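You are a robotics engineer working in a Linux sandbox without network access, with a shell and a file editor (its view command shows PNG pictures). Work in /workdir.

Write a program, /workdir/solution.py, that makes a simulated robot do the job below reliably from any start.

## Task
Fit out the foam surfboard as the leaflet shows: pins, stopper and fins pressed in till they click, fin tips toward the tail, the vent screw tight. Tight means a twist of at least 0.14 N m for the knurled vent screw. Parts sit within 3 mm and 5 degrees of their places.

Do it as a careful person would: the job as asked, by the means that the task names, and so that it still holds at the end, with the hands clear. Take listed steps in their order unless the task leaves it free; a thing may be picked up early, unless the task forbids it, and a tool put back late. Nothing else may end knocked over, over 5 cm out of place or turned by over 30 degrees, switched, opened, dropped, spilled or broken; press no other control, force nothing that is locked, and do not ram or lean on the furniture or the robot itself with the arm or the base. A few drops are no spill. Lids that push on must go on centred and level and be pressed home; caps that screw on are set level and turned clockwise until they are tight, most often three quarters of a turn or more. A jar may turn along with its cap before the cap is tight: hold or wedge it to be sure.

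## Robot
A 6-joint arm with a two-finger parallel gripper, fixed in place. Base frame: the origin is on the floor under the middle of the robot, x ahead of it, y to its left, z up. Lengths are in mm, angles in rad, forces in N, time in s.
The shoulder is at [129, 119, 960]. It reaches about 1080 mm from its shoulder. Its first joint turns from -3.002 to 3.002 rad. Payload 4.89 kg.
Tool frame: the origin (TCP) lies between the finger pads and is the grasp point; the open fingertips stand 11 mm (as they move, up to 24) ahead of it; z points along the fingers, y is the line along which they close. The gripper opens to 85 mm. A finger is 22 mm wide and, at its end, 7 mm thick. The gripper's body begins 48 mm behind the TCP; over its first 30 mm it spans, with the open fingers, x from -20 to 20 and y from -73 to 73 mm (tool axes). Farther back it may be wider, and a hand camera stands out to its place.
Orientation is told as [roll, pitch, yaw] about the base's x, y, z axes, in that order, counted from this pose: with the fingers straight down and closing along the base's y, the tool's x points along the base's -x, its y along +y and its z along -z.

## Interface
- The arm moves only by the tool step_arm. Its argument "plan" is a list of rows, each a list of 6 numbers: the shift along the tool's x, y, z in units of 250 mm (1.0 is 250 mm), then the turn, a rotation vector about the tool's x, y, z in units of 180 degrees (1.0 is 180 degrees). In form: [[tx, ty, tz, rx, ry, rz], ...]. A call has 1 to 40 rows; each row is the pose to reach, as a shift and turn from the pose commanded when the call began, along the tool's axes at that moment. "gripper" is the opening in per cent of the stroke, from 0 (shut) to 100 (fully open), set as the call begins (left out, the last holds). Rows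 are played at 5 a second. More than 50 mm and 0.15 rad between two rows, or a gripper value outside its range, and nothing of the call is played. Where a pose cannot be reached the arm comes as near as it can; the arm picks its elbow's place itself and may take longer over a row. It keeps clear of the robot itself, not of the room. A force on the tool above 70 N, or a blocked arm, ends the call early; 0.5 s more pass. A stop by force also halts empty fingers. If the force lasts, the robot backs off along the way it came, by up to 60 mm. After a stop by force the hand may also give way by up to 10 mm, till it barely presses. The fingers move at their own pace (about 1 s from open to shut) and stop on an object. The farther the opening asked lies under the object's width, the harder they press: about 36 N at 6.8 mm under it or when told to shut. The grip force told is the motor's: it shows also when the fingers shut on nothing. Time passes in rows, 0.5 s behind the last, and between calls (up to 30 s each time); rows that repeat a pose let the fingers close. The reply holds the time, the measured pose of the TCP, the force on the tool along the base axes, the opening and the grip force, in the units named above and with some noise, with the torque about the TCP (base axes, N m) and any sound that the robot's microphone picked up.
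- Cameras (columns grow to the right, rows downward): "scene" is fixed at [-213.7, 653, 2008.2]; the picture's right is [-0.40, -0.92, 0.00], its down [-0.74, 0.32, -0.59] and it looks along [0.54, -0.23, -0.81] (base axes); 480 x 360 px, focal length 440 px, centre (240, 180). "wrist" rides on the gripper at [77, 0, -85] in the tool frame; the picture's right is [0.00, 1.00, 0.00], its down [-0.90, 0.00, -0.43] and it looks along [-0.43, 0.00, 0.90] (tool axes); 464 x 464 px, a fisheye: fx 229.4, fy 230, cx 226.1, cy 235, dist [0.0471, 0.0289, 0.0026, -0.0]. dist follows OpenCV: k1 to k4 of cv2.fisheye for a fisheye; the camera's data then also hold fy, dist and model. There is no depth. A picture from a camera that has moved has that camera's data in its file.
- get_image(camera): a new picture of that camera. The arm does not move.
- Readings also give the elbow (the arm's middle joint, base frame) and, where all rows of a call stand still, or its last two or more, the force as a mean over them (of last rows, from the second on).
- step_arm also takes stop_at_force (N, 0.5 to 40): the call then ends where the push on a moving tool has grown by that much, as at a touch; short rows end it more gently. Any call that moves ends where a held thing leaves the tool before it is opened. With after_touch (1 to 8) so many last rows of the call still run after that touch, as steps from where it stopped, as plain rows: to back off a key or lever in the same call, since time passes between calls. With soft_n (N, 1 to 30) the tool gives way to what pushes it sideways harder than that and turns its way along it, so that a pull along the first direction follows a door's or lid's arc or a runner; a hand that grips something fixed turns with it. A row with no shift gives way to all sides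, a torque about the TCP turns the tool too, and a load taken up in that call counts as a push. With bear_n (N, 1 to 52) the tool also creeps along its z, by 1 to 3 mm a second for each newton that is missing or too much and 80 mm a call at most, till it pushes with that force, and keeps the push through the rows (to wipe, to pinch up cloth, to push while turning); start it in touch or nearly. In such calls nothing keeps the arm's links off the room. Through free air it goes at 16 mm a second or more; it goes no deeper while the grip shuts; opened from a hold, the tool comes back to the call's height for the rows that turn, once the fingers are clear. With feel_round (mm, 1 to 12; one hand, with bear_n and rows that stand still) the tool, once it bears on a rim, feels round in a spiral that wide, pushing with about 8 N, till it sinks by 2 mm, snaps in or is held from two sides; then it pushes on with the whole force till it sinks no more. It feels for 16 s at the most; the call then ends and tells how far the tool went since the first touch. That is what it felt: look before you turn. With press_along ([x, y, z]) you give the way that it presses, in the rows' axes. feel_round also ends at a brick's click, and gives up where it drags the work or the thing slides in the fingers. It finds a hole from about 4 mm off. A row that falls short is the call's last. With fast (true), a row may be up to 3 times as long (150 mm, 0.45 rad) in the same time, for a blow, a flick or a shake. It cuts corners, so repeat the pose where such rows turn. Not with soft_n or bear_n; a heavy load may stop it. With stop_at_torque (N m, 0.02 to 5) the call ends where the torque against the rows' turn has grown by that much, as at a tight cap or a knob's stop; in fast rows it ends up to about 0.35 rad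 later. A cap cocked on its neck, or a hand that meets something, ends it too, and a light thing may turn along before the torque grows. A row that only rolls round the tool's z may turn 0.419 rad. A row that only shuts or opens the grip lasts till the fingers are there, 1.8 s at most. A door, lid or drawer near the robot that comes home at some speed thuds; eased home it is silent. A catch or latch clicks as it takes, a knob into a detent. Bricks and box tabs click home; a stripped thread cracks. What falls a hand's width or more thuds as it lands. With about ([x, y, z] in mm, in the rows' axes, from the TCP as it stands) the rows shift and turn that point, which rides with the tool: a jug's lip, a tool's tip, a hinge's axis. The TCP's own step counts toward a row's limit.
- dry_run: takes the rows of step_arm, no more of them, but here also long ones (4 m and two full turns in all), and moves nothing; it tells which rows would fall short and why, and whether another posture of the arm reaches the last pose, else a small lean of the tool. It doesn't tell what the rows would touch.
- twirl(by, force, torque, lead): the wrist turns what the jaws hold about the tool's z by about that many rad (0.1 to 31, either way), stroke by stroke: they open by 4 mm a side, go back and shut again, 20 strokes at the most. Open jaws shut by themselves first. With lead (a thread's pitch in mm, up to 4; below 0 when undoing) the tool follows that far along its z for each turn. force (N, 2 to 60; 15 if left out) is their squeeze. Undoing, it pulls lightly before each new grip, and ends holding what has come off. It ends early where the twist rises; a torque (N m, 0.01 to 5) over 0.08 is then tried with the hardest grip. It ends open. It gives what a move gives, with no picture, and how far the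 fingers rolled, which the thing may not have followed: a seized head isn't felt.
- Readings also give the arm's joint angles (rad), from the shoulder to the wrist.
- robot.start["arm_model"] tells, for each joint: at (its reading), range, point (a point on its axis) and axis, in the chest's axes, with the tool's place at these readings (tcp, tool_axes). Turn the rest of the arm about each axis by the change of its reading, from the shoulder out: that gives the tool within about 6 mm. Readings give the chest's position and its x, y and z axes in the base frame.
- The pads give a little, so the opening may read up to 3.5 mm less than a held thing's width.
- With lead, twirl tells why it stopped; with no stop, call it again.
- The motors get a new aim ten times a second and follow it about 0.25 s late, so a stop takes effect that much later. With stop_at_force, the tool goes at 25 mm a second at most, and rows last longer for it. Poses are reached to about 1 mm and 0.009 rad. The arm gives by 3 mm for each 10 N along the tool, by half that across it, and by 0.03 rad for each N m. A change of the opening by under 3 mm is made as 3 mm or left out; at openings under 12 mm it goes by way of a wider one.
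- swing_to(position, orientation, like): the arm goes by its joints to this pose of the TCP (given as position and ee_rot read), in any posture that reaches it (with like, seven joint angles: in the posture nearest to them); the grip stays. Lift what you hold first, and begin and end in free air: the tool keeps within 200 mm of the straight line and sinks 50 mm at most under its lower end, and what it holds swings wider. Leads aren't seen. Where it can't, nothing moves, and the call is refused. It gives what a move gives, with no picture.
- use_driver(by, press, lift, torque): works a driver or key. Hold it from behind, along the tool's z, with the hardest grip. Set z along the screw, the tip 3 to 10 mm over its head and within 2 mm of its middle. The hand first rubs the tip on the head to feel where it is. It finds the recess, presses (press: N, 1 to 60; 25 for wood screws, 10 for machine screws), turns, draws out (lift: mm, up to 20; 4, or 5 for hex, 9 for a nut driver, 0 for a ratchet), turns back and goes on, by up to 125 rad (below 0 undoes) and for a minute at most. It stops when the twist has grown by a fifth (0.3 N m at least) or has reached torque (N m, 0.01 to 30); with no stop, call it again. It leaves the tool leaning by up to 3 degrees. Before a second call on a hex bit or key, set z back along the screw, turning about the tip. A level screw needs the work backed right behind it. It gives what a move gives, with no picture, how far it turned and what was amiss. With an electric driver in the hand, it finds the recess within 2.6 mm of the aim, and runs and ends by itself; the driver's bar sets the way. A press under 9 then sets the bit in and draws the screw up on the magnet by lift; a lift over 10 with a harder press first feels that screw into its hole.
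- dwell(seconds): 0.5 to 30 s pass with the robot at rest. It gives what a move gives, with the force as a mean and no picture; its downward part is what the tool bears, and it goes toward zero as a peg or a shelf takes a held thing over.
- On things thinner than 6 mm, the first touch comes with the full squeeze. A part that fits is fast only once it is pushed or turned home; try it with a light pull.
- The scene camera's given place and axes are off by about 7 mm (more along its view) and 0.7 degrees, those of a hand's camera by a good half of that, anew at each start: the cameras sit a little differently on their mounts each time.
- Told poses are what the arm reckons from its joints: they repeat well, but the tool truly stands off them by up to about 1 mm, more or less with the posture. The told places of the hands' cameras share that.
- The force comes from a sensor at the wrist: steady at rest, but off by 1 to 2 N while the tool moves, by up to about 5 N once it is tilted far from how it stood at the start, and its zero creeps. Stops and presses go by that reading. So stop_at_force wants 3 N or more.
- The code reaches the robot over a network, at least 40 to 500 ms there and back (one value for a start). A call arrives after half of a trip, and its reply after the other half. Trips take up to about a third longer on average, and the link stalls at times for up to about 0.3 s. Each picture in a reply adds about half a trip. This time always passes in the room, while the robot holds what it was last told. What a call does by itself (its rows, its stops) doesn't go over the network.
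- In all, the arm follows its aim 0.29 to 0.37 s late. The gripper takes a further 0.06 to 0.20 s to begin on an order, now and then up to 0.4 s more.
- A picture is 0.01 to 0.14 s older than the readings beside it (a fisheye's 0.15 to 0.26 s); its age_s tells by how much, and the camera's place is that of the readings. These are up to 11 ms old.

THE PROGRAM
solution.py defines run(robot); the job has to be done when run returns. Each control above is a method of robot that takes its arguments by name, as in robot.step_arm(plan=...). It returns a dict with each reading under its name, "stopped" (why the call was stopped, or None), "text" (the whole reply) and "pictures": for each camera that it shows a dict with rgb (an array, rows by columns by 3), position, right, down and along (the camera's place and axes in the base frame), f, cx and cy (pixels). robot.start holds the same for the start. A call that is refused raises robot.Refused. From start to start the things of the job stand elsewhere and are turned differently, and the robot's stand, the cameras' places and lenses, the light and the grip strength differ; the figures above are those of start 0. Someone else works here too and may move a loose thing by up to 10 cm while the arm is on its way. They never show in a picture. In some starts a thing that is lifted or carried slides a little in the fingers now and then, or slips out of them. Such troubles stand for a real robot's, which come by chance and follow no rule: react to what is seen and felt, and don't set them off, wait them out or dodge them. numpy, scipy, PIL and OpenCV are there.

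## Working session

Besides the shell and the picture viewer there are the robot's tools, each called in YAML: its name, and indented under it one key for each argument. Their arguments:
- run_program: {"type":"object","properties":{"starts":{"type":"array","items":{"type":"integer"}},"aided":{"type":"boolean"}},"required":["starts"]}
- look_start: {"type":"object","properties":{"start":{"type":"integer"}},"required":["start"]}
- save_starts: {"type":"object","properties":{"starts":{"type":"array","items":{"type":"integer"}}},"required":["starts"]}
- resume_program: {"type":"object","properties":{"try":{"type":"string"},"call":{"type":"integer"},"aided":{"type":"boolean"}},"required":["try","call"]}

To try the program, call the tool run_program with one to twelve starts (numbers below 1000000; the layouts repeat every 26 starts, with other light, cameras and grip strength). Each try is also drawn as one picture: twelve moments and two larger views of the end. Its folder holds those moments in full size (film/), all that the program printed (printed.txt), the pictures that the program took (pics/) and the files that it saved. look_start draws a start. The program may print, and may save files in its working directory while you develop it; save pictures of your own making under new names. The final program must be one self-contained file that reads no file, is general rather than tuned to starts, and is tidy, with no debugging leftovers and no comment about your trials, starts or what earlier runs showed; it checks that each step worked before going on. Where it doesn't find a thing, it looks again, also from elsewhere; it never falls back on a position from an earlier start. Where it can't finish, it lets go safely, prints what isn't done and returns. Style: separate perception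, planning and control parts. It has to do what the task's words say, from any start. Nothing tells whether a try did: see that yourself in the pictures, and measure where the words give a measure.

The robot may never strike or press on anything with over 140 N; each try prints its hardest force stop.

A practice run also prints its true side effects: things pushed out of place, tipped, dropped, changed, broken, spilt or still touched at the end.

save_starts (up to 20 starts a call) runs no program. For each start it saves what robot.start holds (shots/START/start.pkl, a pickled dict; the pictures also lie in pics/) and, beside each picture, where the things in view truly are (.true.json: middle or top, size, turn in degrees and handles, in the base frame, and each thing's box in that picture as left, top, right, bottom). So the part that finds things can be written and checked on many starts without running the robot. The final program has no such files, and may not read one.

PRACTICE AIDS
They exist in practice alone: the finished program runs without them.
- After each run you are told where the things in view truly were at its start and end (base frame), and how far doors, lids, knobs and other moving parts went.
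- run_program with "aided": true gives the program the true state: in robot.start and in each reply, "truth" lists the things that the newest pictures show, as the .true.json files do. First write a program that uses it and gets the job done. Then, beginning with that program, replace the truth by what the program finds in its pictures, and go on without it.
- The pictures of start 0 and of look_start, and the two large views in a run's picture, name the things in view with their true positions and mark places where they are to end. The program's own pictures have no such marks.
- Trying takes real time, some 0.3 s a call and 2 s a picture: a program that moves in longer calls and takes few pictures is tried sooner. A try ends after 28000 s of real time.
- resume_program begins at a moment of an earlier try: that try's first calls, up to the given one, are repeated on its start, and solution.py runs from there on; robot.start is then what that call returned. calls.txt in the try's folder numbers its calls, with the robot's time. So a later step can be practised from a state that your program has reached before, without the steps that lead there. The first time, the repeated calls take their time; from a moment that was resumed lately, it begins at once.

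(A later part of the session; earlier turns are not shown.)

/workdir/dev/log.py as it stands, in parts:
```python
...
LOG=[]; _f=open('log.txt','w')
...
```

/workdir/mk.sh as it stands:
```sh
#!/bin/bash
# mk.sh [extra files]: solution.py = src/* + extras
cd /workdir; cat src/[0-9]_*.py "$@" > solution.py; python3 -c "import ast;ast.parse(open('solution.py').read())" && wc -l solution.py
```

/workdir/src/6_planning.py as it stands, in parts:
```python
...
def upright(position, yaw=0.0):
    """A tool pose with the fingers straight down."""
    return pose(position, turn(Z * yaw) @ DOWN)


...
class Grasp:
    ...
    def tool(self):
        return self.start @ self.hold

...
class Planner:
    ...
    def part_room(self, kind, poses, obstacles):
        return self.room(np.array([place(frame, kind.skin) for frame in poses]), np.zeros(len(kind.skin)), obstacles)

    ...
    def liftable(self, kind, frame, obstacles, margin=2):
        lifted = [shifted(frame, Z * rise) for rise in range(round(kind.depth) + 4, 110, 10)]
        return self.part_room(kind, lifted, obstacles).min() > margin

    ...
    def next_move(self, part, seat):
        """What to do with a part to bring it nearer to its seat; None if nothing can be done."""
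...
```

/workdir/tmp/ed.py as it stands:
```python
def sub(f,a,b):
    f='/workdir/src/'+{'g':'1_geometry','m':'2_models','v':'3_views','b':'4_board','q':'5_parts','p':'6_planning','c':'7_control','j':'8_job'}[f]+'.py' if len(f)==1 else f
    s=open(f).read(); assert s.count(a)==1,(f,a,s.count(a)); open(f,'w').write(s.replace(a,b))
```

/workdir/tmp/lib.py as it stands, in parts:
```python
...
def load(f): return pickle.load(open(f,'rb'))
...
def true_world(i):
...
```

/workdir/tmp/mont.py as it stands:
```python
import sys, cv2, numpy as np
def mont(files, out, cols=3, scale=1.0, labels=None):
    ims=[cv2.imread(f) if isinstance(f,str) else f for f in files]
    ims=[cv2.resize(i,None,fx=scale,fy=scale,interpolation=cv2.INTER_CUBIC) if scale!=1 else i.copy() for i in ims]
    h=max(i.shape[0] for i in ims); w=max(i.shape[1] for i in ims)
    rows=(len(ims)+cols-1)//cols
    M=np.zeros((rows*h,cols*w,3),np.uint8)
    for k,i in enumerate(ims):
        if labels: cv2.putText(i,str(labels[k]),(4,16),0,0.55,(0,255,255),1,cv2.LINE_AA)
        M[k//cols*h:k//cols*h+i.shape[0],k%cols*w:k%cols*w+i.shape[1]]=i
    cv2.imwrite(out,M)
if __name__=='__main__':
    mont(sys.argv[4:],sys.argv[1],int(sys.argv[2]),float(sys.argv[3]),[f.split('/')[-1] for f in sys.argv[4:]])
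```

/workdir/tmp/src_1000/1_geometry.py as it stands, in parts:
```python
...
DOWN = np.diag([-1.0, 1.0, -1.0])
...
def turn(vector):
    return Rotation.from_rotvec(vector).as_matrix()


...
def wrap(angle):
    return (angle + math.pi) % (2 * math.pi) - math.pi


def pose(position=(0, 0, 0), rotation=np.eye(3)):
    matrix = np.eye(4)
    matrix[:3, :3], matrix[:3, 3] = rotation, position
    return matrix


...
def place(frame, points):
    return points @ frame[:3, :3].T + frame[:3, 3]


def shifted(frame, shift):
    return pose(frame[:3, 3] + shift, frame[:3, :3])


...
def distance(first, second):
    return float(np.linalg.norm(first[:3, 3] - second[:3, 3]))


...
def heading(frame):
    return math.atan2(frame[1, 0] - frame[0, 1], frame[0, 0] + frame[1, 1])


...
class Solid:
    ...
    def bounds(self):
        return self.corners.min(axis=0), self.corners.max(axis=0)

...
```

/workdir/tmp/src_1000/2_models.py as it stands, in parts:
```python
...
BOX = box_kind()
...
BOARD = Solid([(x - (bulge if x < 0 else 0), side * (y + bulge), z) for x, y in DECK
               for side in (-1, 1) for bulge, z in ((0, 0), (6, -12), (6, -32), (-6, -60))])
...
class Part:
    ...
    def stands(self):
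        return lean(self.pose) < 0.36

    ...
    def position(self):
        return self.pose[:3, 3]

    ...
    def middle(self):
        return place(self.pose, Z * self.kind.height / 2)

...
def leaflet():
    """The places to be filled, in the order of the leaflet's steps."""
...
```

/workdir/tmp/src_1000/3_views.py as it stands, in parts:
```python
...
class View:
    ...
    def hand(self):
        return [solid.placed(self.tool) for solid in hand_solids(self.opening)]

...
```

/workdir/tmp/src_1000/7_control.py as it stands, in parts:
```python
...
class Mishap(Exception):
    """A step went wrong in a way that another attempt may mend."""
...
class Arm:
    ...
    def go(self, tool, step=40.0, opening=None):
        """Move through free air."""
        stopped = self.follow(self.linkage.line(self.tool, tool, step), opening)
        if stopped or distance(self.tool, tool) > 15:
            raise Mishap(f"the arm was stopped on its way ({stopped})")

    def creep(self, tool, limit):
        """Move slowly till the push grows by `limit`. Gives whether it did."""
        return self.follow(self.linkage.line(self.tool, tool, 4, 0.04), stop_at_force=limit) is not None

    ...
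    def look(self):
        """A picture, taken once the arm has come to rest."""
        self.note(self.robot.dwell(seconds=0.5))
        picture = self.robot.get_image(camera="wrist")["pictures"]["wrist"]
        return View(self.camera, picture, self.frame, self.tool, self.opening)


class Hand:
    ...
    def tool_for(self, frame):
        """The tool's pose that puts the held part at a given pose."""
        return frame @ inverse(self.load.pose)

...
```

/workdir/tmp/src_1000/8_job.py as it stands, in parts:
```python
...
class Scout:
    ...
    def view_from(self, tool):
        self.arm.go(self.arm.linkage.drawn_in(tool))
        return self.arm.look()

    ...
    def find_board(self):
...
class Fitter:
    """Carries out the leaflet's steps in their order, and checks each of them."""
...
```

```bash
cd /workdir && cp -r src tmp/src_1100 && cat tmp/ed.py && python3 - <<'E'
import sys; sys.path.insert(0,'tmp')
from ed import sub
# ---- arcs
sub('p','''    def drawn_in(self, tool):''','''    def azimuth(self, tool):
        x, y, _ = tool[:3, 3] - self.hub
        return math.atan2(y, x)

    def swung(self, tool, angle):
        """The pose after a turn of the first joint alone."""
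        return pose(self.hub, turn(Z * angle)) @ shifted(tool, -self.hub)

    def drawn_in(self, tool):''')
sub('j','''    def view_from(self, tool):
        self.arm.go(self.arm.linkage.drawn_in(tool))
        return self.arm.look()
''','''    def view_from(self, tool):
        """A view from a given pose. A long way there goes round the robot, since a straight one may meet its body."""
        arm, linkage = self.arm, self.arm.linkage
        angle = wrap(linkage.azimuth(tool) - linkage.azimuth(arm.tool))
        legs = math.ceil(abs(angle) / 0.65)
        for _ in range(legs - 1):
            arm.go(linkage.swung(arm.tool, angle / legs))
        arm.go(linkage.drawn_in(tool))
        return arm.look()
''')
sub('j','''        """Views from on high: from where the arm stands, then along arcs round the robot."""
        yield self.arm.look()
        hub, start = self.arm.linkage.hub, self.arm.tool[:3, 3]
        height = max(start[2], hub[2] + 170)
        self.arm.go(upright((*start[:2], height), heading(self.arm.tool @ pose(rotation=DOWN))))
        for radius, azimuths in ((520, (0, 0.6, -0.6)), (640, (-0.9, -0.3, 0.3, 0.9)),
                                 (520, (1.3, 0.6, 0, -0.6, -1.3))):
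            for azimuth in azimuths:
                spot = hub + turn(Z * azimuth) @ (radius, 0, height - hub[2])
                yield self.view_from(upright(spot, azimuth))
''','''        """Views from on high along arcs round the robot, beginning on the side where the arm stands."""
        linkage = self.arm.linkage
        for radius, azimuths in ((520, (linkage.azimuth(self.arm.tool), 0, 0.6, -0.6)),
                                 (640, (-0.9, -0.3, 0.3, 0.9)), (520, (1.3, 0.6, 0, -0.6, -1.3))):
            for azimuth in azimuths:
                yield self.view_from(linkage.swung(upright(linkage.hub + (radius, 0, 170)), azimuth))
''')
# ---- draught
sub('m','''    @property
    def exposed(self):''','''    @property
    def bottom(self):
        return place(self.pose, self.kind.corners)[:, 2].min()

    @property
    def draught(self):
        """How far it may reach down into a holder; that is more when it stands aslant."""
        return self.position[2] - self.bottom if self.stands else self.kind.depth

    @property
    def exposed(self):''')
sub('p','''min(place(part.pose, part.kind.corners)[:, 2].min() for part in self.parts)''','''min(part.bottom for part in self.parts)''')
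sub('p','''    def liftable(self, kind, frame, obstacles, margin=2):
        lifted = [shifted(frame, Z * rise) for rise in range(round(kind.depth) + 4, 110, 10)]
        return self.part_room(kind, lifted, obstacles).min() > margin
''','''    def liftable(self, part, obstacles, margin=2):
        lifted = [shifted(part.pose, Z * rise) for rise in np.arange(part.draught + 4, 110, 10)]
        return self.part_room(part.kind, lifted, obstacles).min() > margin
''')
sub('p','not self.liftable(kind, part.pose, obstacles)','not self.liftable(part, obstacles)')
sub('p','self.liftable(kind, shifted(part.pose, shift), beside, 6)','self.liftable(Part(kind, shifted(part.pose, shift)), beside, 6)')
sub('p','self.liftable(kind, part.pose, beside)','self.liftable(part, beside)')
sub('p','self.liftable(part.kind, part.pose, obstacles)','self.liftable(part, obstacles)')
sub('p','''        support = BOARD if part.middle[2] > -20 else self.floors[0]
''','''        support = BOARD if part.middle[2] > -20 else self.floors[0]
        if (part.stands and kind is not BOX) or part.bottom < support.bounds[1][2] - 6:
            return None     # it stands in an opening, and would be a lever there
''')
sub('c','''        start = self.held_pose
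        self.arm.go(self.tool_for(shifted(start, Z * 2)))
        self.arm.go(self.tool_for(shifted(goal, Z * 2)), 10)
''','''        self.arm.go(shifted(self.arm.tool, Z * 2))
        if self.arm.creep(self.tool_for(shifted(goal, Z * 2)), 8):
            raise Mishap(f"the {self.load.kind.name} is caught")
''')
sub('c','''Z * (self.load.kind.depth + 6)), 15)''','''Z * (self.part.draught + 6)), 15)''')
E
awk 'length>120{print FILENAME": "FNR": "length}' src/*.py; grep -n "liftable\|heading(" src/*.py; cat tmp/cfg.py; cat dev/drop.py
```

```text
def sub(f,a,b):
    f='/workdir/src/'+{'g':'1_geometry','m':'2_models','v':'3_views','b':'4_board','q':'5_parts','p':'6_planning','c':'7_control','j':'8_job'}[f]+'.py' if len(f)==1 else f
    s=open(f).read(); assert s.count(a)==1,(f,a,s.count(a)); open(f,'w').write(s.replace(a,b))
src/1_geometry.py:81:def heading(frame):
src/2_models.py:209:        aligned = any(abs(wrap(heading(frame))) < 0.15 for frame in part.kind.alike(part.pose))
src/6_planning.py:298:    def liftable(self, part, obstacles, margin=2):
src/6_planning.py:317:        if not part.stands or not self.liftable(part, obstacles):
src/6_planning.py:348:            free = (shift for shift in shifts if self.liftable(Part(kind, shifted(part.pose, shift)), beside, 6))
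src/6_planning.py:355:        return roomy if self.liftable(part, beside) else roomy + freeing(shifts, 30)
src/6_planning.py:385:        if not goals or not grasps or not self.liftable(part, obstacles):
SEED=5; SPAN=(0.2,1.0); ORDER=[0,1,2,3,4,5,6,7,8,11,12,13]; DROPS={11:1,12:1,13:1}
# forced drops (development only): DROPS = how often each seat's part is dropped, ORDER = seats to fill
_travel=Hand.travel; _fill=Fitter.fill; LEFT=[0]; RNG=[None]
def travel(self,goal,opening=None):
    if self.load is not None and LEFT[0]>0 and distance(goal,self.arm.tool)>60:
        LEFT[0]-=1; arm=self.arm
        route=self.planner.route(arm.tool,goal,arm.opening,self.load); arm.go(route[0],25)
        rows=[t for a,b in zip(route[:-2],route[1:-1]) for t in arm.linkage.line(a,b,25)]
        k=max(1,min(len(rows),int(len(rows)*RNG[0].uniform(*SPAN)))); arm.follow(rows[:k])
        L('DROP at',arm.tool[:3,3].round())
        try: arm.follow(rows[k:k+3] or rows[-1:],opening=opening_for(arm.opening))
        except Lost: pass
        arm.grip(0)
        raise Lost('dropped on purpose')
    return _travel(self,goal,opening)
Hand.travel=travel
def work(self):
    self.scout.find_board(); self.scout.survey()
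    RNG[0]=np.random.default_rng(SEED+int(self.hand.arm.robot.start["pictures"]["wrist"]["rgb"].sum()))
    for i in ORDER:
        LEFT[0]=DROPS.get(i,0)
        if self.scout.kinds.count(self.seats[i].kind)<=sum(s.part is not None and s.kind is self.seats[i].kind for s in self.seats): continue
        try: self.fill(self.seats[i])
        except (Unfinished,Mishap) as e:
            print('FAILED',self.seats[i].name,e); L('FAILED',e)
            if i<3: return
            if self.hand.load is not None: self.hand.make_safe()
            k=self.seats[i].kind; bad=[p for p in self.planner.parts if p.kind is k and not p.stands]
            for p in bad:
                self.planner.parts.remove(p); self.planner.unseen+=p.solids
            for k,n in self.scout.missing().items():
                for _ in range(n): self.scout.kinds.remove(k)
Fitter.work=work
```

```bash
cd /workdir && sed -n 1,40p tmp/lib.py; sed -n 1,30p tmp/mc.py
```

```text
import glob, pickle, json, os, sys, time
from mont import mont
for f in sorted(glob.glob('/workdir/src/[0-9]_*.py')): exec(compile(open(f).read(),f,'exec'))
def load(f): return pickle.load(open(f,'rb'))
def true_board(T):
    f=[x for x in T if x['name']=='centre fin'][0]; yaw=math.radians(f['yaw']+90); B=turn(Z*yaw)
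    return pose(np.array([*f['centre'][:2],830])-B@[130,380,0],B)
def bgr(v,g=1.0): return np.ascontiguousarray((255*(v.rgb[...,::-1]/255)**g).astype(np.uint8))
def views_of(run):
    d=run if os.path.isdir(run) else '/workdir/runs/'+run
    M=load(d+'/views.pkl'); F=sorted(glob.glob(d+'/pics/*_wrist.png'),key=lambda f:int(os.path.basename(f).split('_')[0]))[1:]
    F=F[len(F)-len(M):]; V=[]
    for m,f in zip(M,F):
        p={k:(np.array(x) if isinstance(x,list) else x) for k,x in json.load(open(f[:-3]+'json')).items()}; p['rgb']=cv2.imread(f)[...,::-1]
        cam=Camera(p); cam.mount=m['mount']; cam.white=m['white']
        v=View(cam,p,m['frame'],m['tool'],m['opening']); v.meta=m; V.append(v)
    return V
KIND={'fin box':(BOX,-4),'push pin':(PIN,-3.5),'knurled vent screw':(VENT,1),'leash stopper':(STOPPER,0),'side fin':(SIDE_FIN,42.5),'centre fin':(CENTRE_FIN,47.5)}
def true_parts(v,truth=None):
    out=[]
    for x in truth or v.meta['truth']:
        if x['name'] not in KIND: continue
        k,dz=KIND[x['name']]; T=pose(x['centre'],turn(Z*math.radians(x['yaw']+90)))@pose((10.5 if k.form=='fin' else 0,0,-dz))
        p=Part(k,inverse(v.meta['frame'])@T); p.tilt=x['tilt']; out.append(p)
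    return out
RUNS=['013_start0','013_start2','013_start14']+['014_start%d'%i for i in (1,5,6,11,17,22,45)]
def all_true(V):
    P=[]
    for v in V[-24:]:
        for p in true_parts(v):
            if not any(distance(p.pose,q.pose)<10 for q in P): P.append(p)
    return P
def rewhite(V):
    c=[v for v in V if 'measure_board' in v.meta['tag']][-8:]; w=deck_white(c)
    for v in V: v.camera.white=w
    return V
def overlay(v,parts,k=2,g=0.8,others=(),crop=None):
    im=cv2.resize(bgr(v,g),None,fx=k,fy=k,interpolation=cv2.INTER_CUBIC); U=[]
    for p in parts:
        P,_=visible_outline(p,v,others); U+=list(v.project(place(p.pose,p.kind.corners))*k)
from lib import *
def scene(rng,layout,step):
    pl=true_world(layout); seats=leaflet()
    for i,seat in enumerate(seats[:step+1]):
        c=[p for p in pl.parts if p.kind is seat.kind and p not in [s.part for s in seats]]
        p=min(c,key=lambda p:distance(p.pose,seat.pose))
        if i<step: p.pose=seat.pose; seat.part=p
    k=p.kind; a=p.position.copy(); b=seat.pose[:3,3]
    for _ in range(200):
        sh=min(1,rng.uniform(0.05,1.25)); xy=(a+(b-a)*sh)[:2]+rng.normal(0,35 if k.form=='plug' else 25,2)
        if k.form=='plug': rest=k.rests[rng.choice([2,2,3])]; yaw=rng.uniform(-np.pi,np.pi)
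        elif k.form=='fin': rest=k.rests[rng.choice([1,2])]; yaw=rng.normal(0,0.5)
        else: rest=k.rests[rng.choice([0,1,2])]; yaw=rng.normal(0,0.4)+np.pi*rng.integers(2)
        R=turn(Z*yaw)@turn(rest); mid=np.r_[xy,0]+R@Z*k.height/2
        top=0 if BOARD.gap(np.r_[mid[:2],-1])<0 else pl.bench
        for f in pl.floors[1:]:
            lo,hi=f.bounds
            if top and (mid[:2]>lo[:2]).all() and (mid[:2]<hi[:2]).all(): top=hi[2]
        p.pose=pose((*xy,top-(k.corners@R[2]).min()),R)
        if xy[0]>-125 and pl.part_room(k,[p.pose],[(s,0) for s,_ in pl.obstacles(skip=p)])[0]>-0.3: return pl,p,seat
def settle(k,goal):
    if k.form=="fin": return shifted(goal,-Z*0.5)
    T=levelled(k,goal) if k.form!='box' else goal@pose(rotation=swing(turn(X*np.sign(goal[2,1])*(0 if lean(goal)<.6 else 1.22 if lean(goal)<2 else np.pi))[2],goal[2,:3]))
    T[2,3]-=place(T,k.corners)[:,2].min(); return T
def chain(pl,p,seat):
    out=[]
    for _ in range(5):
        m=pl.next_move(p,seat)
        if m is None: return False,out+['NONE']
        out.append('%s(%d>%d)'%(m.manner,np.degrees(np.arccos(min(1,-m.grasp.tool[2,2]))),np.degrees(np.arccos(min(1,-(m.goal@m.grasp.hold)[2,2])))))
```

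```bash
cd /workdir/tmp && sed -n 30,60p mc.py; grep -n "def true_world" -A14 lib.py; cat > as1.py <<'E'
from lib import *
def world(layout,step):
    pl=true_world(layout); seats=leaflet()
    for i,seat in enumerate(seats[:step+1]):
        c=[p for p in pl.parts if p.kind is seat.kind and p not in [s.part for s in seats]]
        p=min(c,key=lambda p:distance(p.pose,seat.pose)); p.pose=seat.pose
        if i<step: seat.part=p
    return pl,p,seat
for layout in LAY:
  for step in (11,12,13):
    out=[]
    for ang,dx,dz in ((-14.4,11.7,6.7),(-16.1,13.3,8.2),(14.4,-11.7,6.7),(-8,5,8),(8,-5,8),(-19,12,5),(-22,12,5)):
        pl,p,seat=world(layout,step)
        p.pose=seat.pose@pose((dx,0,dz),turn(Y*math.radians(ang)))
        m=pl.next_move(p,seat); out.append(m.manner if m else None)
    print(layout,step,out,flush=True)
E
sed -i 's/^for layout in LAY:/for layout in eval(sys.argv[1]):/' as1.py
```

```text
        out.append('%s(%d>%d)'%(m.manner,np.degrees(np.arccos(min(1,-m.grasp.tool[2,2]))),np.degrees(np.arccos(min(1,-(m.goal@m.grasp.hold)[2,2])))))
        if m.manner=='fit': return True,out
        p.pose=settle(p.kind,m.goal) if m.manner=='lay' else shifted(m.goal,Z*(p.kind.depth-12)) if m.manner=='stick' else m.goal
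    return False,out
if __name__=='__main__':
    steps=eval(sys.argv[1]); seeds=eval(sys.argv[2]); good=0
    for seed in seeds:
        rng=np.random.default_rng(seed); lay=int(rng.integers(26)); step=int(rng.choice(steps))
        pl,p,seat=scene(rng,lay,step); d='%d L%d %s %s lean%d ax%d'%(seed,lay,seat.name,p.position.round().astype(int).tolist(),np.degrees(lean(p.pose)),np.degrees(math.atan2(p.pose[1,2],p.pose[0,2])))
        t=time.time(); ok,out=chain(pl,p,seat); good+=ok
        if not ok or len(sys.argv)>3: print(d,ok,' '.join(out),'%.0fs'%(time.time()-t),flush=True)
    print('good',good,'of',len(seeds))
45:def true_world(i):
46-    s=load('/workdir/shots/%d/start.pkl'%i); T={}
47-    for f in glob.glob('/workdir/shots/%d/pics/*.true.json'%i):
48-        t=json.load(open(f)); t=t['things'] if isinstance(t,dict) else t
49-        for x in t: T[(x['name'],*x['centre'])]=x
50-    T=list(T.values()); B=true_board(T)
51-    class v: meta=dict(frame=B)
52-    P=[p for p in true_parts(v,T) if p.kind is BOX]
53-    P+=[Part(PIN,pose((u,w,-62))) for u in (-50,0,50) for w in (-265,-325)]+[Part(VENT,pose((105,-265,-62))),Part(STOPPER,pose((105,-325,-62)))]
54-    P+=[Part(SIDE_FIN,pose((140,w,-67))) for w in (260,320)]+[Part(CENTRE_FIN,pose((140,380,-67)))]
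55-    for p in P: p.home=None if p.kind is BOX else p.pose.copy()
56-    lk=Linkage(s['arm_model'],np.array(s['chest position'])); lk.hub=place(inverse(B),lk.hub)
57-    pl=Planner(lk); pl.parts=P; pl.learn_bench(); return pl
58-def tilt_of(T): return (np.degrees(Rotation.from_matrix(T[:3,:3]@DOWN).as_euler('xyz'))).round().astype(int)
```

```bash
cd /workdir/tmp && nproc; for l in 0 4 17 14; do python3 as1.py "[$l]" > as_$l.txt 2>&1 & done; wait; cat as_*.txt
```

```text
2
0 11 ['fit', 'fit', 'fit', 'fit', 'fit', 'fit', None]
0 12 ['fit', 'fit', 'fit', 'fit', 'fit', 'fit', None]
0 13 ['fit', 'fit', 'fit', 'fit', 'fit', 'fit', None]
14 11 ['fit', 'fit', 'fit', 'fit', 'fit', 'fit', None]
14 12 ['fit', 'fit', 'fit', 'fit', 'fit', 'fit', None]
14 13 ['fit', 'fit', 'fit', 'fit', 'fit', 'fit', None]
17 11 ['fit', 'fit', 'fit', 'fit', 'fit', 'fit', None]
17 12 ['fit', 'fit', 'fit', 'fit', 'fit', 'fit', None]
17 13 ['fit', 'fit', 'fit', 'fit', 'fit', 'fit', None]
4 11 ['fit', 'fit', 'fit', 'fit', 'fit', 'fit', None]
4 12 ['fit', 'fit', 'fit', 'fit', 'fit', 'fit', None]
4 13 ['fit', 'fit', 'fit', 'fit', 'fit', 'fit', None]
```

```bash
cd /workdir && awk '/> fill centre fin$/{f=1} f' runs/040_start212/log.txt | grep -v "^ #.*step_arm [0-9]*  t" | grep -v "^look.*peek" | cut -c1-170 | head -32; for r in runs/0[34]*_start*; do [ -f $r/log.txt ] && awk -v r=$r '/> fill (right|left|centre) fin$/{f=1;n=$3} f&&/= touch_down/{printf "%s %s %s|", n, $(NF-2), ""} f&&/aslant/{printf "ASLANT "} END{print r}' $r/log.txt; done | grep -E "\-[3-9]\.|\-1[0-9]|ASLANT"
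```

```text
> fill centre fin
= examine q0.96 centre fin [140.2, 380.1, -68.3] h-0.2 lean0.0 true-est None
> move fit tilt [0.0, 0.0] yaw-0 -> [0.0, 0.0] yaw-0 at [0.0, 0.0, 8.0] w7  0s
 #663 step_arm 3 {'gripper': 37.6} t 1068.4 p [140.5 380.1  72.5] F [-0.4, 0.8, 0.4] T [-0.12, -0.04, 0.02] w 31.9 
look 124 take < g < advance < fill
 #666 step_arm 20 {'stop_at_force': 6} t 1074.5 p [140.7 380.6  -3.5] F [-0.2, 0.4, 0.5] T [-0.07, 0.0, 0.03] w 31.9 
 #667 step_arm 3 {'stop_at_force': 6} t 1075.9 p [139.5 380.  -11.7] F [-0.4, 0.5, 0.7] T [-0.08, -0.02, 0.03] w 31.9 
 #668 step_arm 1 {'gripper': 0.0} t 1077.4 p [139.4 380.1 -11.7] F [0.2, 0.3, 0.9] T [-0.05, 0.07, 0.05] w 6.5 mean force: [0.12, 0.33, 0.97]
= take centre fin [140.2, 380.3, -68.3] h-0.1 lean0.0 true-est None
 #669 step_arm 6 {'stop_at_force': 15} t 1079.3 p [139.5 380.1   9.4] F [0.2, 0.2, 0.2] T [-0.04, 0.06, 0.01] w 6.5 
 #674 step_arm 2 {'stop_at_force': 4} t 1088.2 p [-0.6 -0.7 83.8] F [-0.5, 0.9, 0.5] T [0.08, -0.03, 0.02] w 6.5 
 #675 step_arm 4 {'stop_at_force': 4} t 1089.3 p [-0.7 -0.8 82.5] F [-0.3, 0.5, 0.7] T [-0.03, 0.02, 0.02] w 6.5 stopped in row 3: the force on the tool changed by as muc
= touch_down [0.0, 0.0, 0.0] depth -2.9 true None
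 #677 step_arm 3 {'stop_at_force': 4} t 1091.8 p [ 0.3 -0.7 84.6] F [-0.3, 0.3, 0.0] T [-0.04, -0.01, 0.02] w 6.5 
 #678 step_arm 4 {'stop_at_force': 4} t 1092.9 p [ 0.5 -0.8 83.3] F [-0.1, -0.2, 0.4] T [0.03, 0.03, 0.03] w 6.5 stopped in row 3: the force on the tool changed by as muc
= touch_down [0.0, 0.0, 0.0] depth -2.1 true None
 #679 step_arm 13 {'bear_n': 24} t 1096.2 p [-0.4 -0.6 78.4] F [-8.0, 1.7, 23.1] T [0.07, 0.03, 0.03] w 6.5 mean force: [-8.44, 1.58, 19.67]
 #681 step_arm 24 {'stop_at_force': 4} t 1098.2 p [-0.3 -0.7 78.7] F [-0.6, 0.0, 2.2] T [0.02, -0.01, 0.03] w 6.5 stopped in row 2: the force on the tool changed by as mu
 #682 step_arm 1 {'gripper': 37.6} t 1099.7 p [-0.2 -0.6 78.7] F [0.4, 0.2, 0.9] T [-0.03, 0.09, 0.02] w 31.9 mean force: [0.24, 0.37, 0.95]
 #683 step_arm 3 {'stop_at_force': 12} t 1101.1 p [-0.2 -0.7 90.6] F [0.0, 0.2, 0.0] T [-0.05, 0.04, 0.01] w 31.9 
 #684 step_arm 12 {'stop_at_force': 12} t 1104.2 p [  0.3  -0.4 135.5] F [0.2, 0.2, 0.3] T [-0.04, 0.05, 0.01] w 31.9 
= examine q0.95 centre fin [7.0, -1.0, 16.5] h-0.8 lean11.4 true-est None
> move fit tilt [3.0, -11.0] yaw-1 -> [0.0, 0.0] yaw-0 at [0.0, 0.0, 8.0] w7  0s
 #692 step_arm 3 {'gripper': 37.6} t 1112.0 p [ -3.5  -4.8 156. ] F [0.0, 0.3, 0.5] T [-0.07, 0.03, 0.03] w 31.9 
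look 127 take < g < advance < fill
 #696 step_arm 19 {'stop_at_force': 6} t 1118.7 p [-3.9 -5.  80. ] F [-0.4, 0.3, 0.7] T [-0.05, -0.05, 0.03] w 31.9 
 #697 step_arm 3 {'stop_at_force': 6} t 1120.0 p [-4.2 -3.8 71.5] F [-0.4, 0.1, 0.8] T [-0.05, -0.05, 0.03] w 31.9 
 #698 step_arm 1 {'gripper': 0.0} t 1121.5 p [-3.3 -3.5 71.5] F [-0.2, 0.6, 0.9] T [-0.04, -0.01, 0.04] w 6.5 mean force: [-0.11, 0.27, 0.81]
= take centre fin [7.0, -1.0, 16.6] h-0.7 lean11.4 true-est None
 #699 step_arm 6 {'stop_at_force': 15} t 1123.4 p [-3.2 -3.5 92.3] F [-0.3, -0.4, -0.9] T [0.06, -0.04, 0.02] w 6.5 
 #703 step_arm 3 {'stop_at_force': 4} t 1127.9 p [-0.1 -0.6 83. ] F [0.1, 0.1, 0.0] T [-0.02, 0.05, 0.04] w 6.5 
 #704 step_arm 4 {'stop_at_force': 4} t 1129.2 p [-1.  -0.7 77.2] F [0.0, 0.2, -0.5] T [-0.02, 0.03, 0.01] w 6.5 stopped in row 4: the force on the tool changed by as muc
right 9.1 |left 3.5 |centre -10.0 |centre -2.4 |centre -1.6 |runs/040_start207grep: warning: stray \ before -
```

```bash
cd /workdir && cat > dev/fb.py <<'E'

def work(self):
    self.scout.find_board()
    A=self.hand.arm; print('board',A.frame[:3,3].round(1),round(math.degrees(heading(A.frame)),1),'looks',len(LOG))
    self.seats=[]
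Fitter.work=work
E
./mk.sh dev/log.py dev/t1.py dev/fb.py
```

```text
2030 solution.py
```

run_program:
  starts: [209,321,326,316,311,360,366,355]
  aided: true

```text
start 209: the program ran to its end; ended at 46 s after 33 calls; force stops 0; side effects: none; picture: runs/045_start209/film.png
truly, at the start (base frame, mm): fin box middle [414.0, 519.0, 752.0], turned -47.0 degrees; fin box middle [357.0, 568.0, 752.0], turned -42.0 degrees; fin box middle [288.0, 648.0, 752.0], turned -53.0 degrees; push pin middle [733.0, 174.0, 765.0], turned -45.0 degrees; push pin middle [775.0, 132.0, 765.0], turned -45.0 degrees; push pin middle [768.0, 209.0, 765.0], turned -45.0 degrees; push pin middle [810.0, 167.0, 765.0], turned -45.0 degrees; push pin middle [803.0, 245.0, 765.0], turned -45.0 degrees; push pin middle [846.0, 202.0, 765.0], turned -45.0 degrees; knurled vent screw middle [842.0, 284.0, 769.0], turned -45.0 degrees; leash stopper middle [885.0, 241.0, 768.0], turned -45.0 degrees; centre fin middle [404.0, 757.0, 810.0], turned -45.0 degrees; side fin middle [446.0, 715.0, 805.0], turned -45.0 degrees; side fin middle [489.0, 672.0, 805.0], turned -45.0 degrees
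truly, at the end (base frame, mm): fin box middle [414.0, 519.0, 752.0], turned -47.0 degrees; fin box middle [357.0, 568.0, 752.0], turned -42.0 degrees; fin box middle [288.0, 648.0, 752.0], turned -53.0 degrees; push pin middle [733.0, 174.0, 765.0], turned -45.0 degrees; push pin middle [775.0, 132.0, 765.0], turned -45.0 degrees; push pin middle [768.0, 209.0, 765.0], turned -45.0 degrees; push pin middle [810.0, 167.0, 765.0], turned -45.0 degrees; push pin middle [803.0, 245.0, 765.0], turned -45.0 degrees; push pin middle [846.0, 202.0, 765.0], turned -45.0 degrees; knurled vent screw middle [842.0, 284.0, 769.0], turned -45.0 degrees; leash stopper middle [885.0, 241.0, 768.0], turned -45.0 degrees; centre fin middle [404.0, 757.0, 810.0], turned -45.0 degrees; side fin middle [446.0, 715.0, 805.0], turned -45.0 degrees; side fin middle [489.0, 672.0, 805.0], turned -45.0 degrees
board [580.7 396.7 830. ] 44.9 looks 10
The board is fitted out.

start 321: the program ran to its end; ended at 57 s after 38 calls; force stops 0; side effects: none; picture: runs/045_start321/film.png
truly, at the start (base frame, mm): fin box middle [401.0, 540.0, 752.0], turned -48.0 degrees; fin box middle [340.0, 588.0, 752.0], turned -55.0 degrees; fin box middle [274.0, 643.0, 752.0], turned -29.0 degrees; push pin middle [733.0, 174.0, 765.0], turned -45.0 degrees; push pin middle [775.0, 132.0, 765.0], turned -45.0 degrees; knurled vent screw middle [842.0, 284.0, 769.0], turned -45.0 degrees; leash stopper middle [885.0, 241.0, 768.0], turned -45.0 degrees; centre fin middle [404.0, 757.0, 810.0], turned -45.0 degrees; side fin middle [446.0, 715.0, 805.0], turned -45.0 degrees; side fin middle [489.0, 672.0, 805.0], turned -45.0 degrees
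truly, at the end (base frame, mm): fin box middle [401.0, 540.0, 752.0], turned -48.0 degrees; fin box middle [340.0, 588.0, 752.0], turned -55.0 degrees; fin box middle [274.0, 643.0, 752.0], turned -29.0 degrees; push pin middle [733.0, 174.0, 765.0], turned -45.0 degrees; push pin middle [775.0, 132.0, 765.0], turned -45.0 degrees; push pin middle [768.0, 209.0, 765.0], turned -45.0 degrees; push pin middle [810.0, 167.0, 765.0], turned -45.0 degrees; push pin middle [803.0, 245.0, 765.0], turned -45.0 degrees; push pin middle [846.0, 202.0, 765.0], turned -45.0 degrees; knurled vent screw middle [842.0, 284.0, 769.0], turned -45.0 degrees; leash stopper middle [885.0, 241.0, 768.0], turned -45.0 degrees; centre fin middle [404.0, 757.0, 810.0], turned -45.0 degrees; side fin middle [446.0, 715.0, 805.0], turned -45.0 degrees; side fin middle [489.0, 672.0, 805.0], turned -45.0 degrees
board [579.7 395.9 830.7] 45.0 looks 11
The board is fitted out.

start 326: the program ran to its end; ended at 43 s after 32 calls; force stops 0; side effects: none; picture: runs/045_start326/film.png
truly, at the start (base frame, mm): fin box middle [582.0, -474.0, 752.0], turned -147.0 degrees; fin box middle [576.0, -345.0, 752.0], turned -145.0 degrees; fin box middle [658.0, -259.0, 752.0], turned -117.0 degrees; push pin middle [174.0, -733.0, 765.0], turned -135.0 degrees; push pin middle [132.0, -775.0, 765.0], turned -135.0 degrees; push pin middle [209.0, -768.0, 765.0], turned -135.0 degrees; push pin middle [167.0, -810.0, 765.0], turned -135.0 degrees; push pin middle [245.0, -803.0, 765.0], turned -135.0 degrees; push pin middle [202.0, -846.0, 765.0], turned -135.0 degrees; knurled vent screw middle [284.0, -842.0, 769.0], turned -135.0 degrees; leash stopper middle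 [241.0, -885.0, 768.0], turned -135.0 degrees; centre fin middle [757.0, -404.0, 810.0], turned -135.0 degrees; side fin middle [715.0, -446.0, 805.0], turned -135.0 degrees; side fin middle [673.0, -488.0, 805.0], turned -135.0 degrees
truly, at the end (base frame, mm): fin box middle [582.0, -474.0, 752.0], turned -147.0 degrees; fin box middle [576.0, -345.0, 752.0], turned -145.0 degrees; fin box middle [658.0, -259.0, 752.0], turned -117.0 degrees; push pin middle [174.0, -733.0, 765.0], turned -135.0 degrees; push pin middle [132.0, -775.0, 765.0], turned -135.0 degrees; push pin middle [209.0, -768.0, 765.0], turned -135.0 degrees; push pin middle [167.0, -810.0, 765.0], turned -135.0 degrees; push pin middle [245.0, -803.0, 765.0], turned -135.0 degrees; push pin middle [202.0, -846.0, 765.0], turned -135.0 degrees; knurled vent screw middle [284.0, -842.0, 769.0], turned -135.0 degrees; leash stopper middle [241.0, -885.0, 768.0], turned -135.0 degrees; centre fin middle [757.0, -404.0, 810.0], turned -135.0 degrees; side fin middle [715.0, -446.0, 805.0], turned -135.0 degrees; side fin middle [673.0, -488.0, 805.0], turned -135.0 degrees
board [ 397.6 -581.2  831.4] -45.1 looks 10
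The board is fitted out.

start 316: the program ran to its end; ended at 43 s after 32 calls; force stops 0; side effects: none; picture: runs/045_start316/film.png
truly, at the start (base frame, mm): fin box middle [672.0, 62.0, 752.0], turned -78.0 degrees; fin box middle [660.0, 168.0, 752.0], turned -90.0 degrees; fin box middle [655.0, 258.0, 752.0], turned -89.0 degrees; push pin middle [641.0, -395.0, 765.0], turned -90.0 degrees; push pin middle [641.0, -455.0, 765.0], turned -90.0 degrees; push pin middle [691.0, -395.0, 765.0], turned -90.0 degrees; push pin middle [691.0, -455.0, 765.0], turned -90.0 degrees; push pin middle [741.0, -395.0, 765.0], turned -90.0 degrees; push pin middle [741.0, -455.0, 765.0], turned -90.0 degrees; knurled vent screw middle [796.0, -395.0, 769.0], turned -90.0 degrees; leash stopper middle [796.0, -455.0, 768.0], turned -90.0 degrees; centre fin middle [821.0, 250.0, 810.0], turned -90.0 degrees; side fin middle [821.0, 190.0, 805.0], turned -90.0 degrees; side fin middle [821.0, 130.0, 805.0], turned -90.0 degrees
truly, at the end (base frame, mm): fin box middle [672.0, 62.0, 752.0], turned -78.0 degrees; fin box middle [660.0, 168.0, 752.0], turned -90.0 degrees; fin box middle [655.0, 258.0, 752.0], turned -89.0 degrees; push pin middle [641.0, -395.0, 765.0], turned -90.0 degrees; push pin middle [641.0, -455.0, 765.0], turned -90.0 degrees; push pin middle [691.0, -395.0, 765.0], turned -90.0 degrees; push pin middle [691.0, -455.0, 765.0], turned -90.0 degrees; push pin middle [741.0, -395.0, 765.0], turned -90.0 degrees; push pin middle [741.0, -455.0, 765.0], turned -90.0 degrees; knurled vent screw middle [796.0, -395.0, 769.0], turned -90.0 degrees; leash stopper middle [796.0, -455.0, 768.0], turned -90.0 degrees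; centre fin middle [821.0, 250.0, 810.0], turned -90.0 degrees; side fin middle [821.0, 190.0, 805.0], turned -90.0 degrees; side fin middle [821.0, 130.0, 805.0], turned -90.0 degrees
board [ 690.9 -129.8  829.9] 0.0 looks 10
The board is fitted out.

start 311: the program ran to its end; ended at 40 s after 32 calls; force stops 0; side effects: none; picture: runs/045_start311/film.png
truly, at the start (base frame, mm): fin box middle [472.0, 565.0, 752.0], turned -48.0 degrees; fin box middle [345.0, 577.0, 752.0], turned -43.0 degrees; fin box middle [253.0, 666.0, 752.0], turned -54.0 degrees; push pin middle [733.0, 174.0, 765.0], turned -45.0 degrees; push pin middle [775.0, 132.0, 765.0], turned -45.0 degrees; push pin middle [768.0, 209.0, 765.0], turned -45.0 degrees; push pin middle [810.0, 167.0, 765.0], turned -45.0 degrees; push pin middle [803.0, 245.0, 765.0], turned -45.0 degrees; push pin middle [846.0, 202.0, 765.0], turned -45.0 degrees; knurled vent screw middle [842.0, 284.0, 769.0], turned -45.0 degrees; leash stopper middle [885.0, 241.0, 768.0], turned -45.0 degrees; centre fin middle [404.0, 757.0, 810.0], turned -45.0 degrees; side fin middle [446.0, 715.0, 805.0], turned -45.0 degrees; side fin middle [489.0, 672.0, 805.0], turned -45.0 degrees
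truly, at the end (base frame, mm): fin box middle [472.0, 565.0, 752.0], turned -48.0 degrees; fin box middle [345.0, 577.0, 752.0], turned -43.0 degrees; fin box middle [253.0, 666.0, 752.0], turned -54.0 degrees; push pin middle [733.0, 174.0, 765.0], turned -45.0 degrees; push pin middle [775.0, 132.0, 765.0], turned -45.0 degrees; push pin middle [768.0, 209.0, 765.0], turned -45.0 degrees; push pin middle [810.0, 167.0, 765.0], turned -45.0 degrees; push pin middle [803.0, 245.0, 765.0], turned -45.0 degrees; push pin middle [846.0, 202.0, 765.0], turned -45.0 degrees; knurled vent screw middle [842.0, 284.0, 769.0], turned -45.0 degrees; leash stopper middle [885.0, 241.0, 768.0], turned -45.0 degrees; centre fin middle [404.0, 757.0, 810.0], turned -45.0 degrees; side fin middle [446.0, 715.0, 805.0], turned -45.0 degrees; side fin middle [489.0, 672.0, 805.0], turned -45.0 degrees
board [581.4 397.2 831.4] 45.1 looks 10
The board is fitted out.

start 360: the program ran to its end; ended at 48 s after 32 calls; force stops 0; side effects: none; picture: runs/045_start360/film.png
truly, at the start (base frame, mm): fin box middle [378.0, 530.0, 752.0], turned -43.0 degrees; fin box middle [333.0, 572.0, 752.0], turned -46.0 degrees; fin box middle [265.0, 647.0, 752.0], turned -61.0 degrees; push pin middle [733.0, 174.0, 765.0], turned -45.0 degrees; push pin middle [775.0, 132.0, 765.0], turned -45.0 degrees; push pin middle [768.0, 209.0, 765.0], turned -45.0 degrees; push pin middle [810.0, 167.0, 765.0], turned -45.0 degrees; push pin middle [803.0, 245.0, 765.0], turned -45.0 degrees; push pin middle [846.0, 202.0, 765.0], turned -45.0 degrees; knurled vent screw middle [842.0, 284.0, 769.0], turned -45.0 degrees; leash stopper middle [885.0, 241.0, 768.0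], turned -45.0 degrees; centre fin middle [404.0, 757.0, 810.0], turned -45.0 degrees; side fin middle [446.0, 715.0, 805.0], turned -45.0 degrees; side fin middle [489.0, 672.0, 805.0], turned -45.0 degrees
truly, at the end (base frame, mm): fin box middle [378.0, 530.0, 752.0], turned -43.0 degrees; fin box middle [333.0, 572.0, 752.0], turned -46.0 degrees; fin box middle [265.0, 647.0, 752.0], turned -61.0 degrees; push pin middle [733.0, 174.0, 765.0], turned -45.0 degrees; push pin middle [775.0, 132.0, 765.0], turned -45.0 degrees; push pin middle [768.0, 209.0, 765.0], turned -45.0 degrees; push pin middle [810.0, 167.0, 765.0], turned -45.0 degrees; push pin middle [803.0, 245.0, 765.0], turned -45.0 degrees; push pin middle [846.0, 202.0, 765.0], turned -45.0 degrees; knurled vent screw middle [842.0, 284.0, 769.0], turned -45.0 degrees; leash stopper middle [885.0, 241.0, 768.0], turned -45.0 degrees; centre fin middle [404.0, 757.0, 810.0], turned -45.0 degrees; side fin middle [446.0, 715.0, 805.0], turned -45.0 degrees; side fin middle [489.0, 672.0, 805.0], turned -45.0 degrees
board [580.  396.6 830.6] 45.1 looks 10
The board is fitted out.

start 366: the program ran to its end; ended at 51 s after 32 calls; force stops 0; side effects: none; picture: runs/045_start366/film.png
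truly, at the start (base frame, mm): fin box middle [613.0, -130.0, 752.0], turned -93.0 degrees; fin box middle [549.0, -30.0, 752.0], turned -97.0 degrees; fin box middle [554.0, 51.0, 752.0], turned -82.0 degrees; push pin middle [541.0, -595.0, 765.0], turned -90.0 degrees; push pin middle [541.0, -655.0, 765.0], turned -90.0 degrees; push pin middle [591.0, -595.0, 765.0], turned -90.0 degrees; push pin middle [591.0, -655.0, 765.0], turned -90.0 degrees; push pin middle [641.0, -595.0, 765.0], turned -90.0 degrees; push pin middle [641.0, -655.0, 765.0], turned -90.0 degrees; knurled vent screw middle [696.0, -595.0, 769.0], turned -90.0 degrees; leash stopper middle [696.0, -655.0, 768.0], turned -90.0 degrees; centre fin middle [721.0, 50.0, 810.0], turned -90.0 degrees; side fin middle [721.0, -10.0, 805.0], turned -90.0 degrees; side fin middle [721.0, -70.0, 805.0], turned -90.0 degrees
truly, at the end (base frame, mm): fin box middle [613.0, -130.0, 752.0], turned -93.0 degrees; fin box middle [549.0, -30.0, 752.0], turned -97.0 degrees; fin box middle [554.0, 51.0, 752.0], turned -82.0 degrees; push pin middle [541.0, -595.0, 765.0], turned -90.0 degrees; push pin middle [541.0, -655.0, 765.0], turned -90.0 degrees; push pin middle [591.0, -595.0, 765.0], turned -90.0 degrees; push pin middle [591.0, -655.0, 765.0], turned -90.0 degrees; push pin middle [641.0, -595.0, 765.0], turned -90.0 degrees; push pin middle [641.0, -655.0, 765.0], turned -90.0 degrees; knurled vent screw middle [696.0, -595.0, 769.0], turned -90.0 degrees; leash stopper middle [696.0, -655.0, 768.0], turned -90.0 degrees; centre fin middle [721.0, 50.0, 810.0], turned -90.0 degrees; side fin middle [721.0, -10.0, 805.0], turned -90.0 degrees; side fin middle [721.0, -70.0, 805.0],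 turned -90.0 degrees
board [ 591.8 -329.2  830.6] 0.1 looks 10
The board is fitted out.

start 355: the program ran to its end; ended at 47 s after 35 calls; force stops 0; side effects: none; picture: runs/045_start355/film.png
truly, at the start (base frame, mm): fin box middle [515.0, -32.0, 752.0], turned -90.0 degrees; fin box middle [440.0, 69.0, 752.0], turned -90.0 degrees; fin box middle [455.0, 150.0, 752.0], turned -69.0 degrees; push pin middle [441.0, -495.0, 765.0], turned -90.0 degrees; push pin middle [441.0, -555.0, 765.0], turned -90.0 degrees; push pin middle [491.0, -495.0, 765.0], turned -90.0 degrees; push pin middle [491.0, -555.0, 765.0], turned -90.0 degrees; push pin middle [541.0, -495.0, 765.0], turned -90.0 degrees; push pin middle [541.0, -555.0, 765.0], turned -90.0 degrees; knurled vent screw middle [596.0, -495.0, 769.0], turned -90.0 degrees; leash stopper middle [596.0, -555.0, 768.0], turned -90.0 degrees; centre fin middle [621.0, 150.0, 810.0], turned -90.0 degrees; side fin middle [621.0, 90.0, 805.0], turned -90.0 degrees; side fin middle [621.0, 30.0, 805.0], turned -90.0 degrees
truly, at the end (base frame, mm): fin box middle [515.0, -32.0, 752.0], turned -90.0 degrees; fin box middle [440.0, 69.0, 752.0], turned -90.0 degrees; fin box middle [455.0, 150.0, 752.0], turned -69.0 degrees; push pin middle [441.0, -495.0, 765.0], turned -90.0 degrees; push pin middle [441.0, -555.0, 765.0], turned -90.0 degrees; push pin middle [491.0, -495.0, 765.0], turned -90.0 degrees; push pin middle [491.0, -555.0, 765.0], turned -90.0 degrees; push pin middle [541.0, -495.0, 765.0], turned -90.0 degrees; push pin middle [541.0, -555.0, 765.0], turned -90.0 degrees; knurled vent screw middle [596.0, -495.0, 769.0], turned -90.0 degrees; leash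 stopper middle [596.0, -555.0, 768.0], turned -90.0 degrees; centre fin middle [621.0, 150.0, 810.0], turned -90.0 degrees; side fin middle [621.0, 90.0, 805.0], turned -90.0 degrees; side fin middle [621.0, 30.0, 805.0], turned -90.0 degrees
board [ 490.8 -229.7  830.3] 0.0 looks 11
The board is fitted out.
```

```bash
cd /workdir && ./mk.sh dev/log.py dev/t1.py
```

```text
2024 solution.py
```

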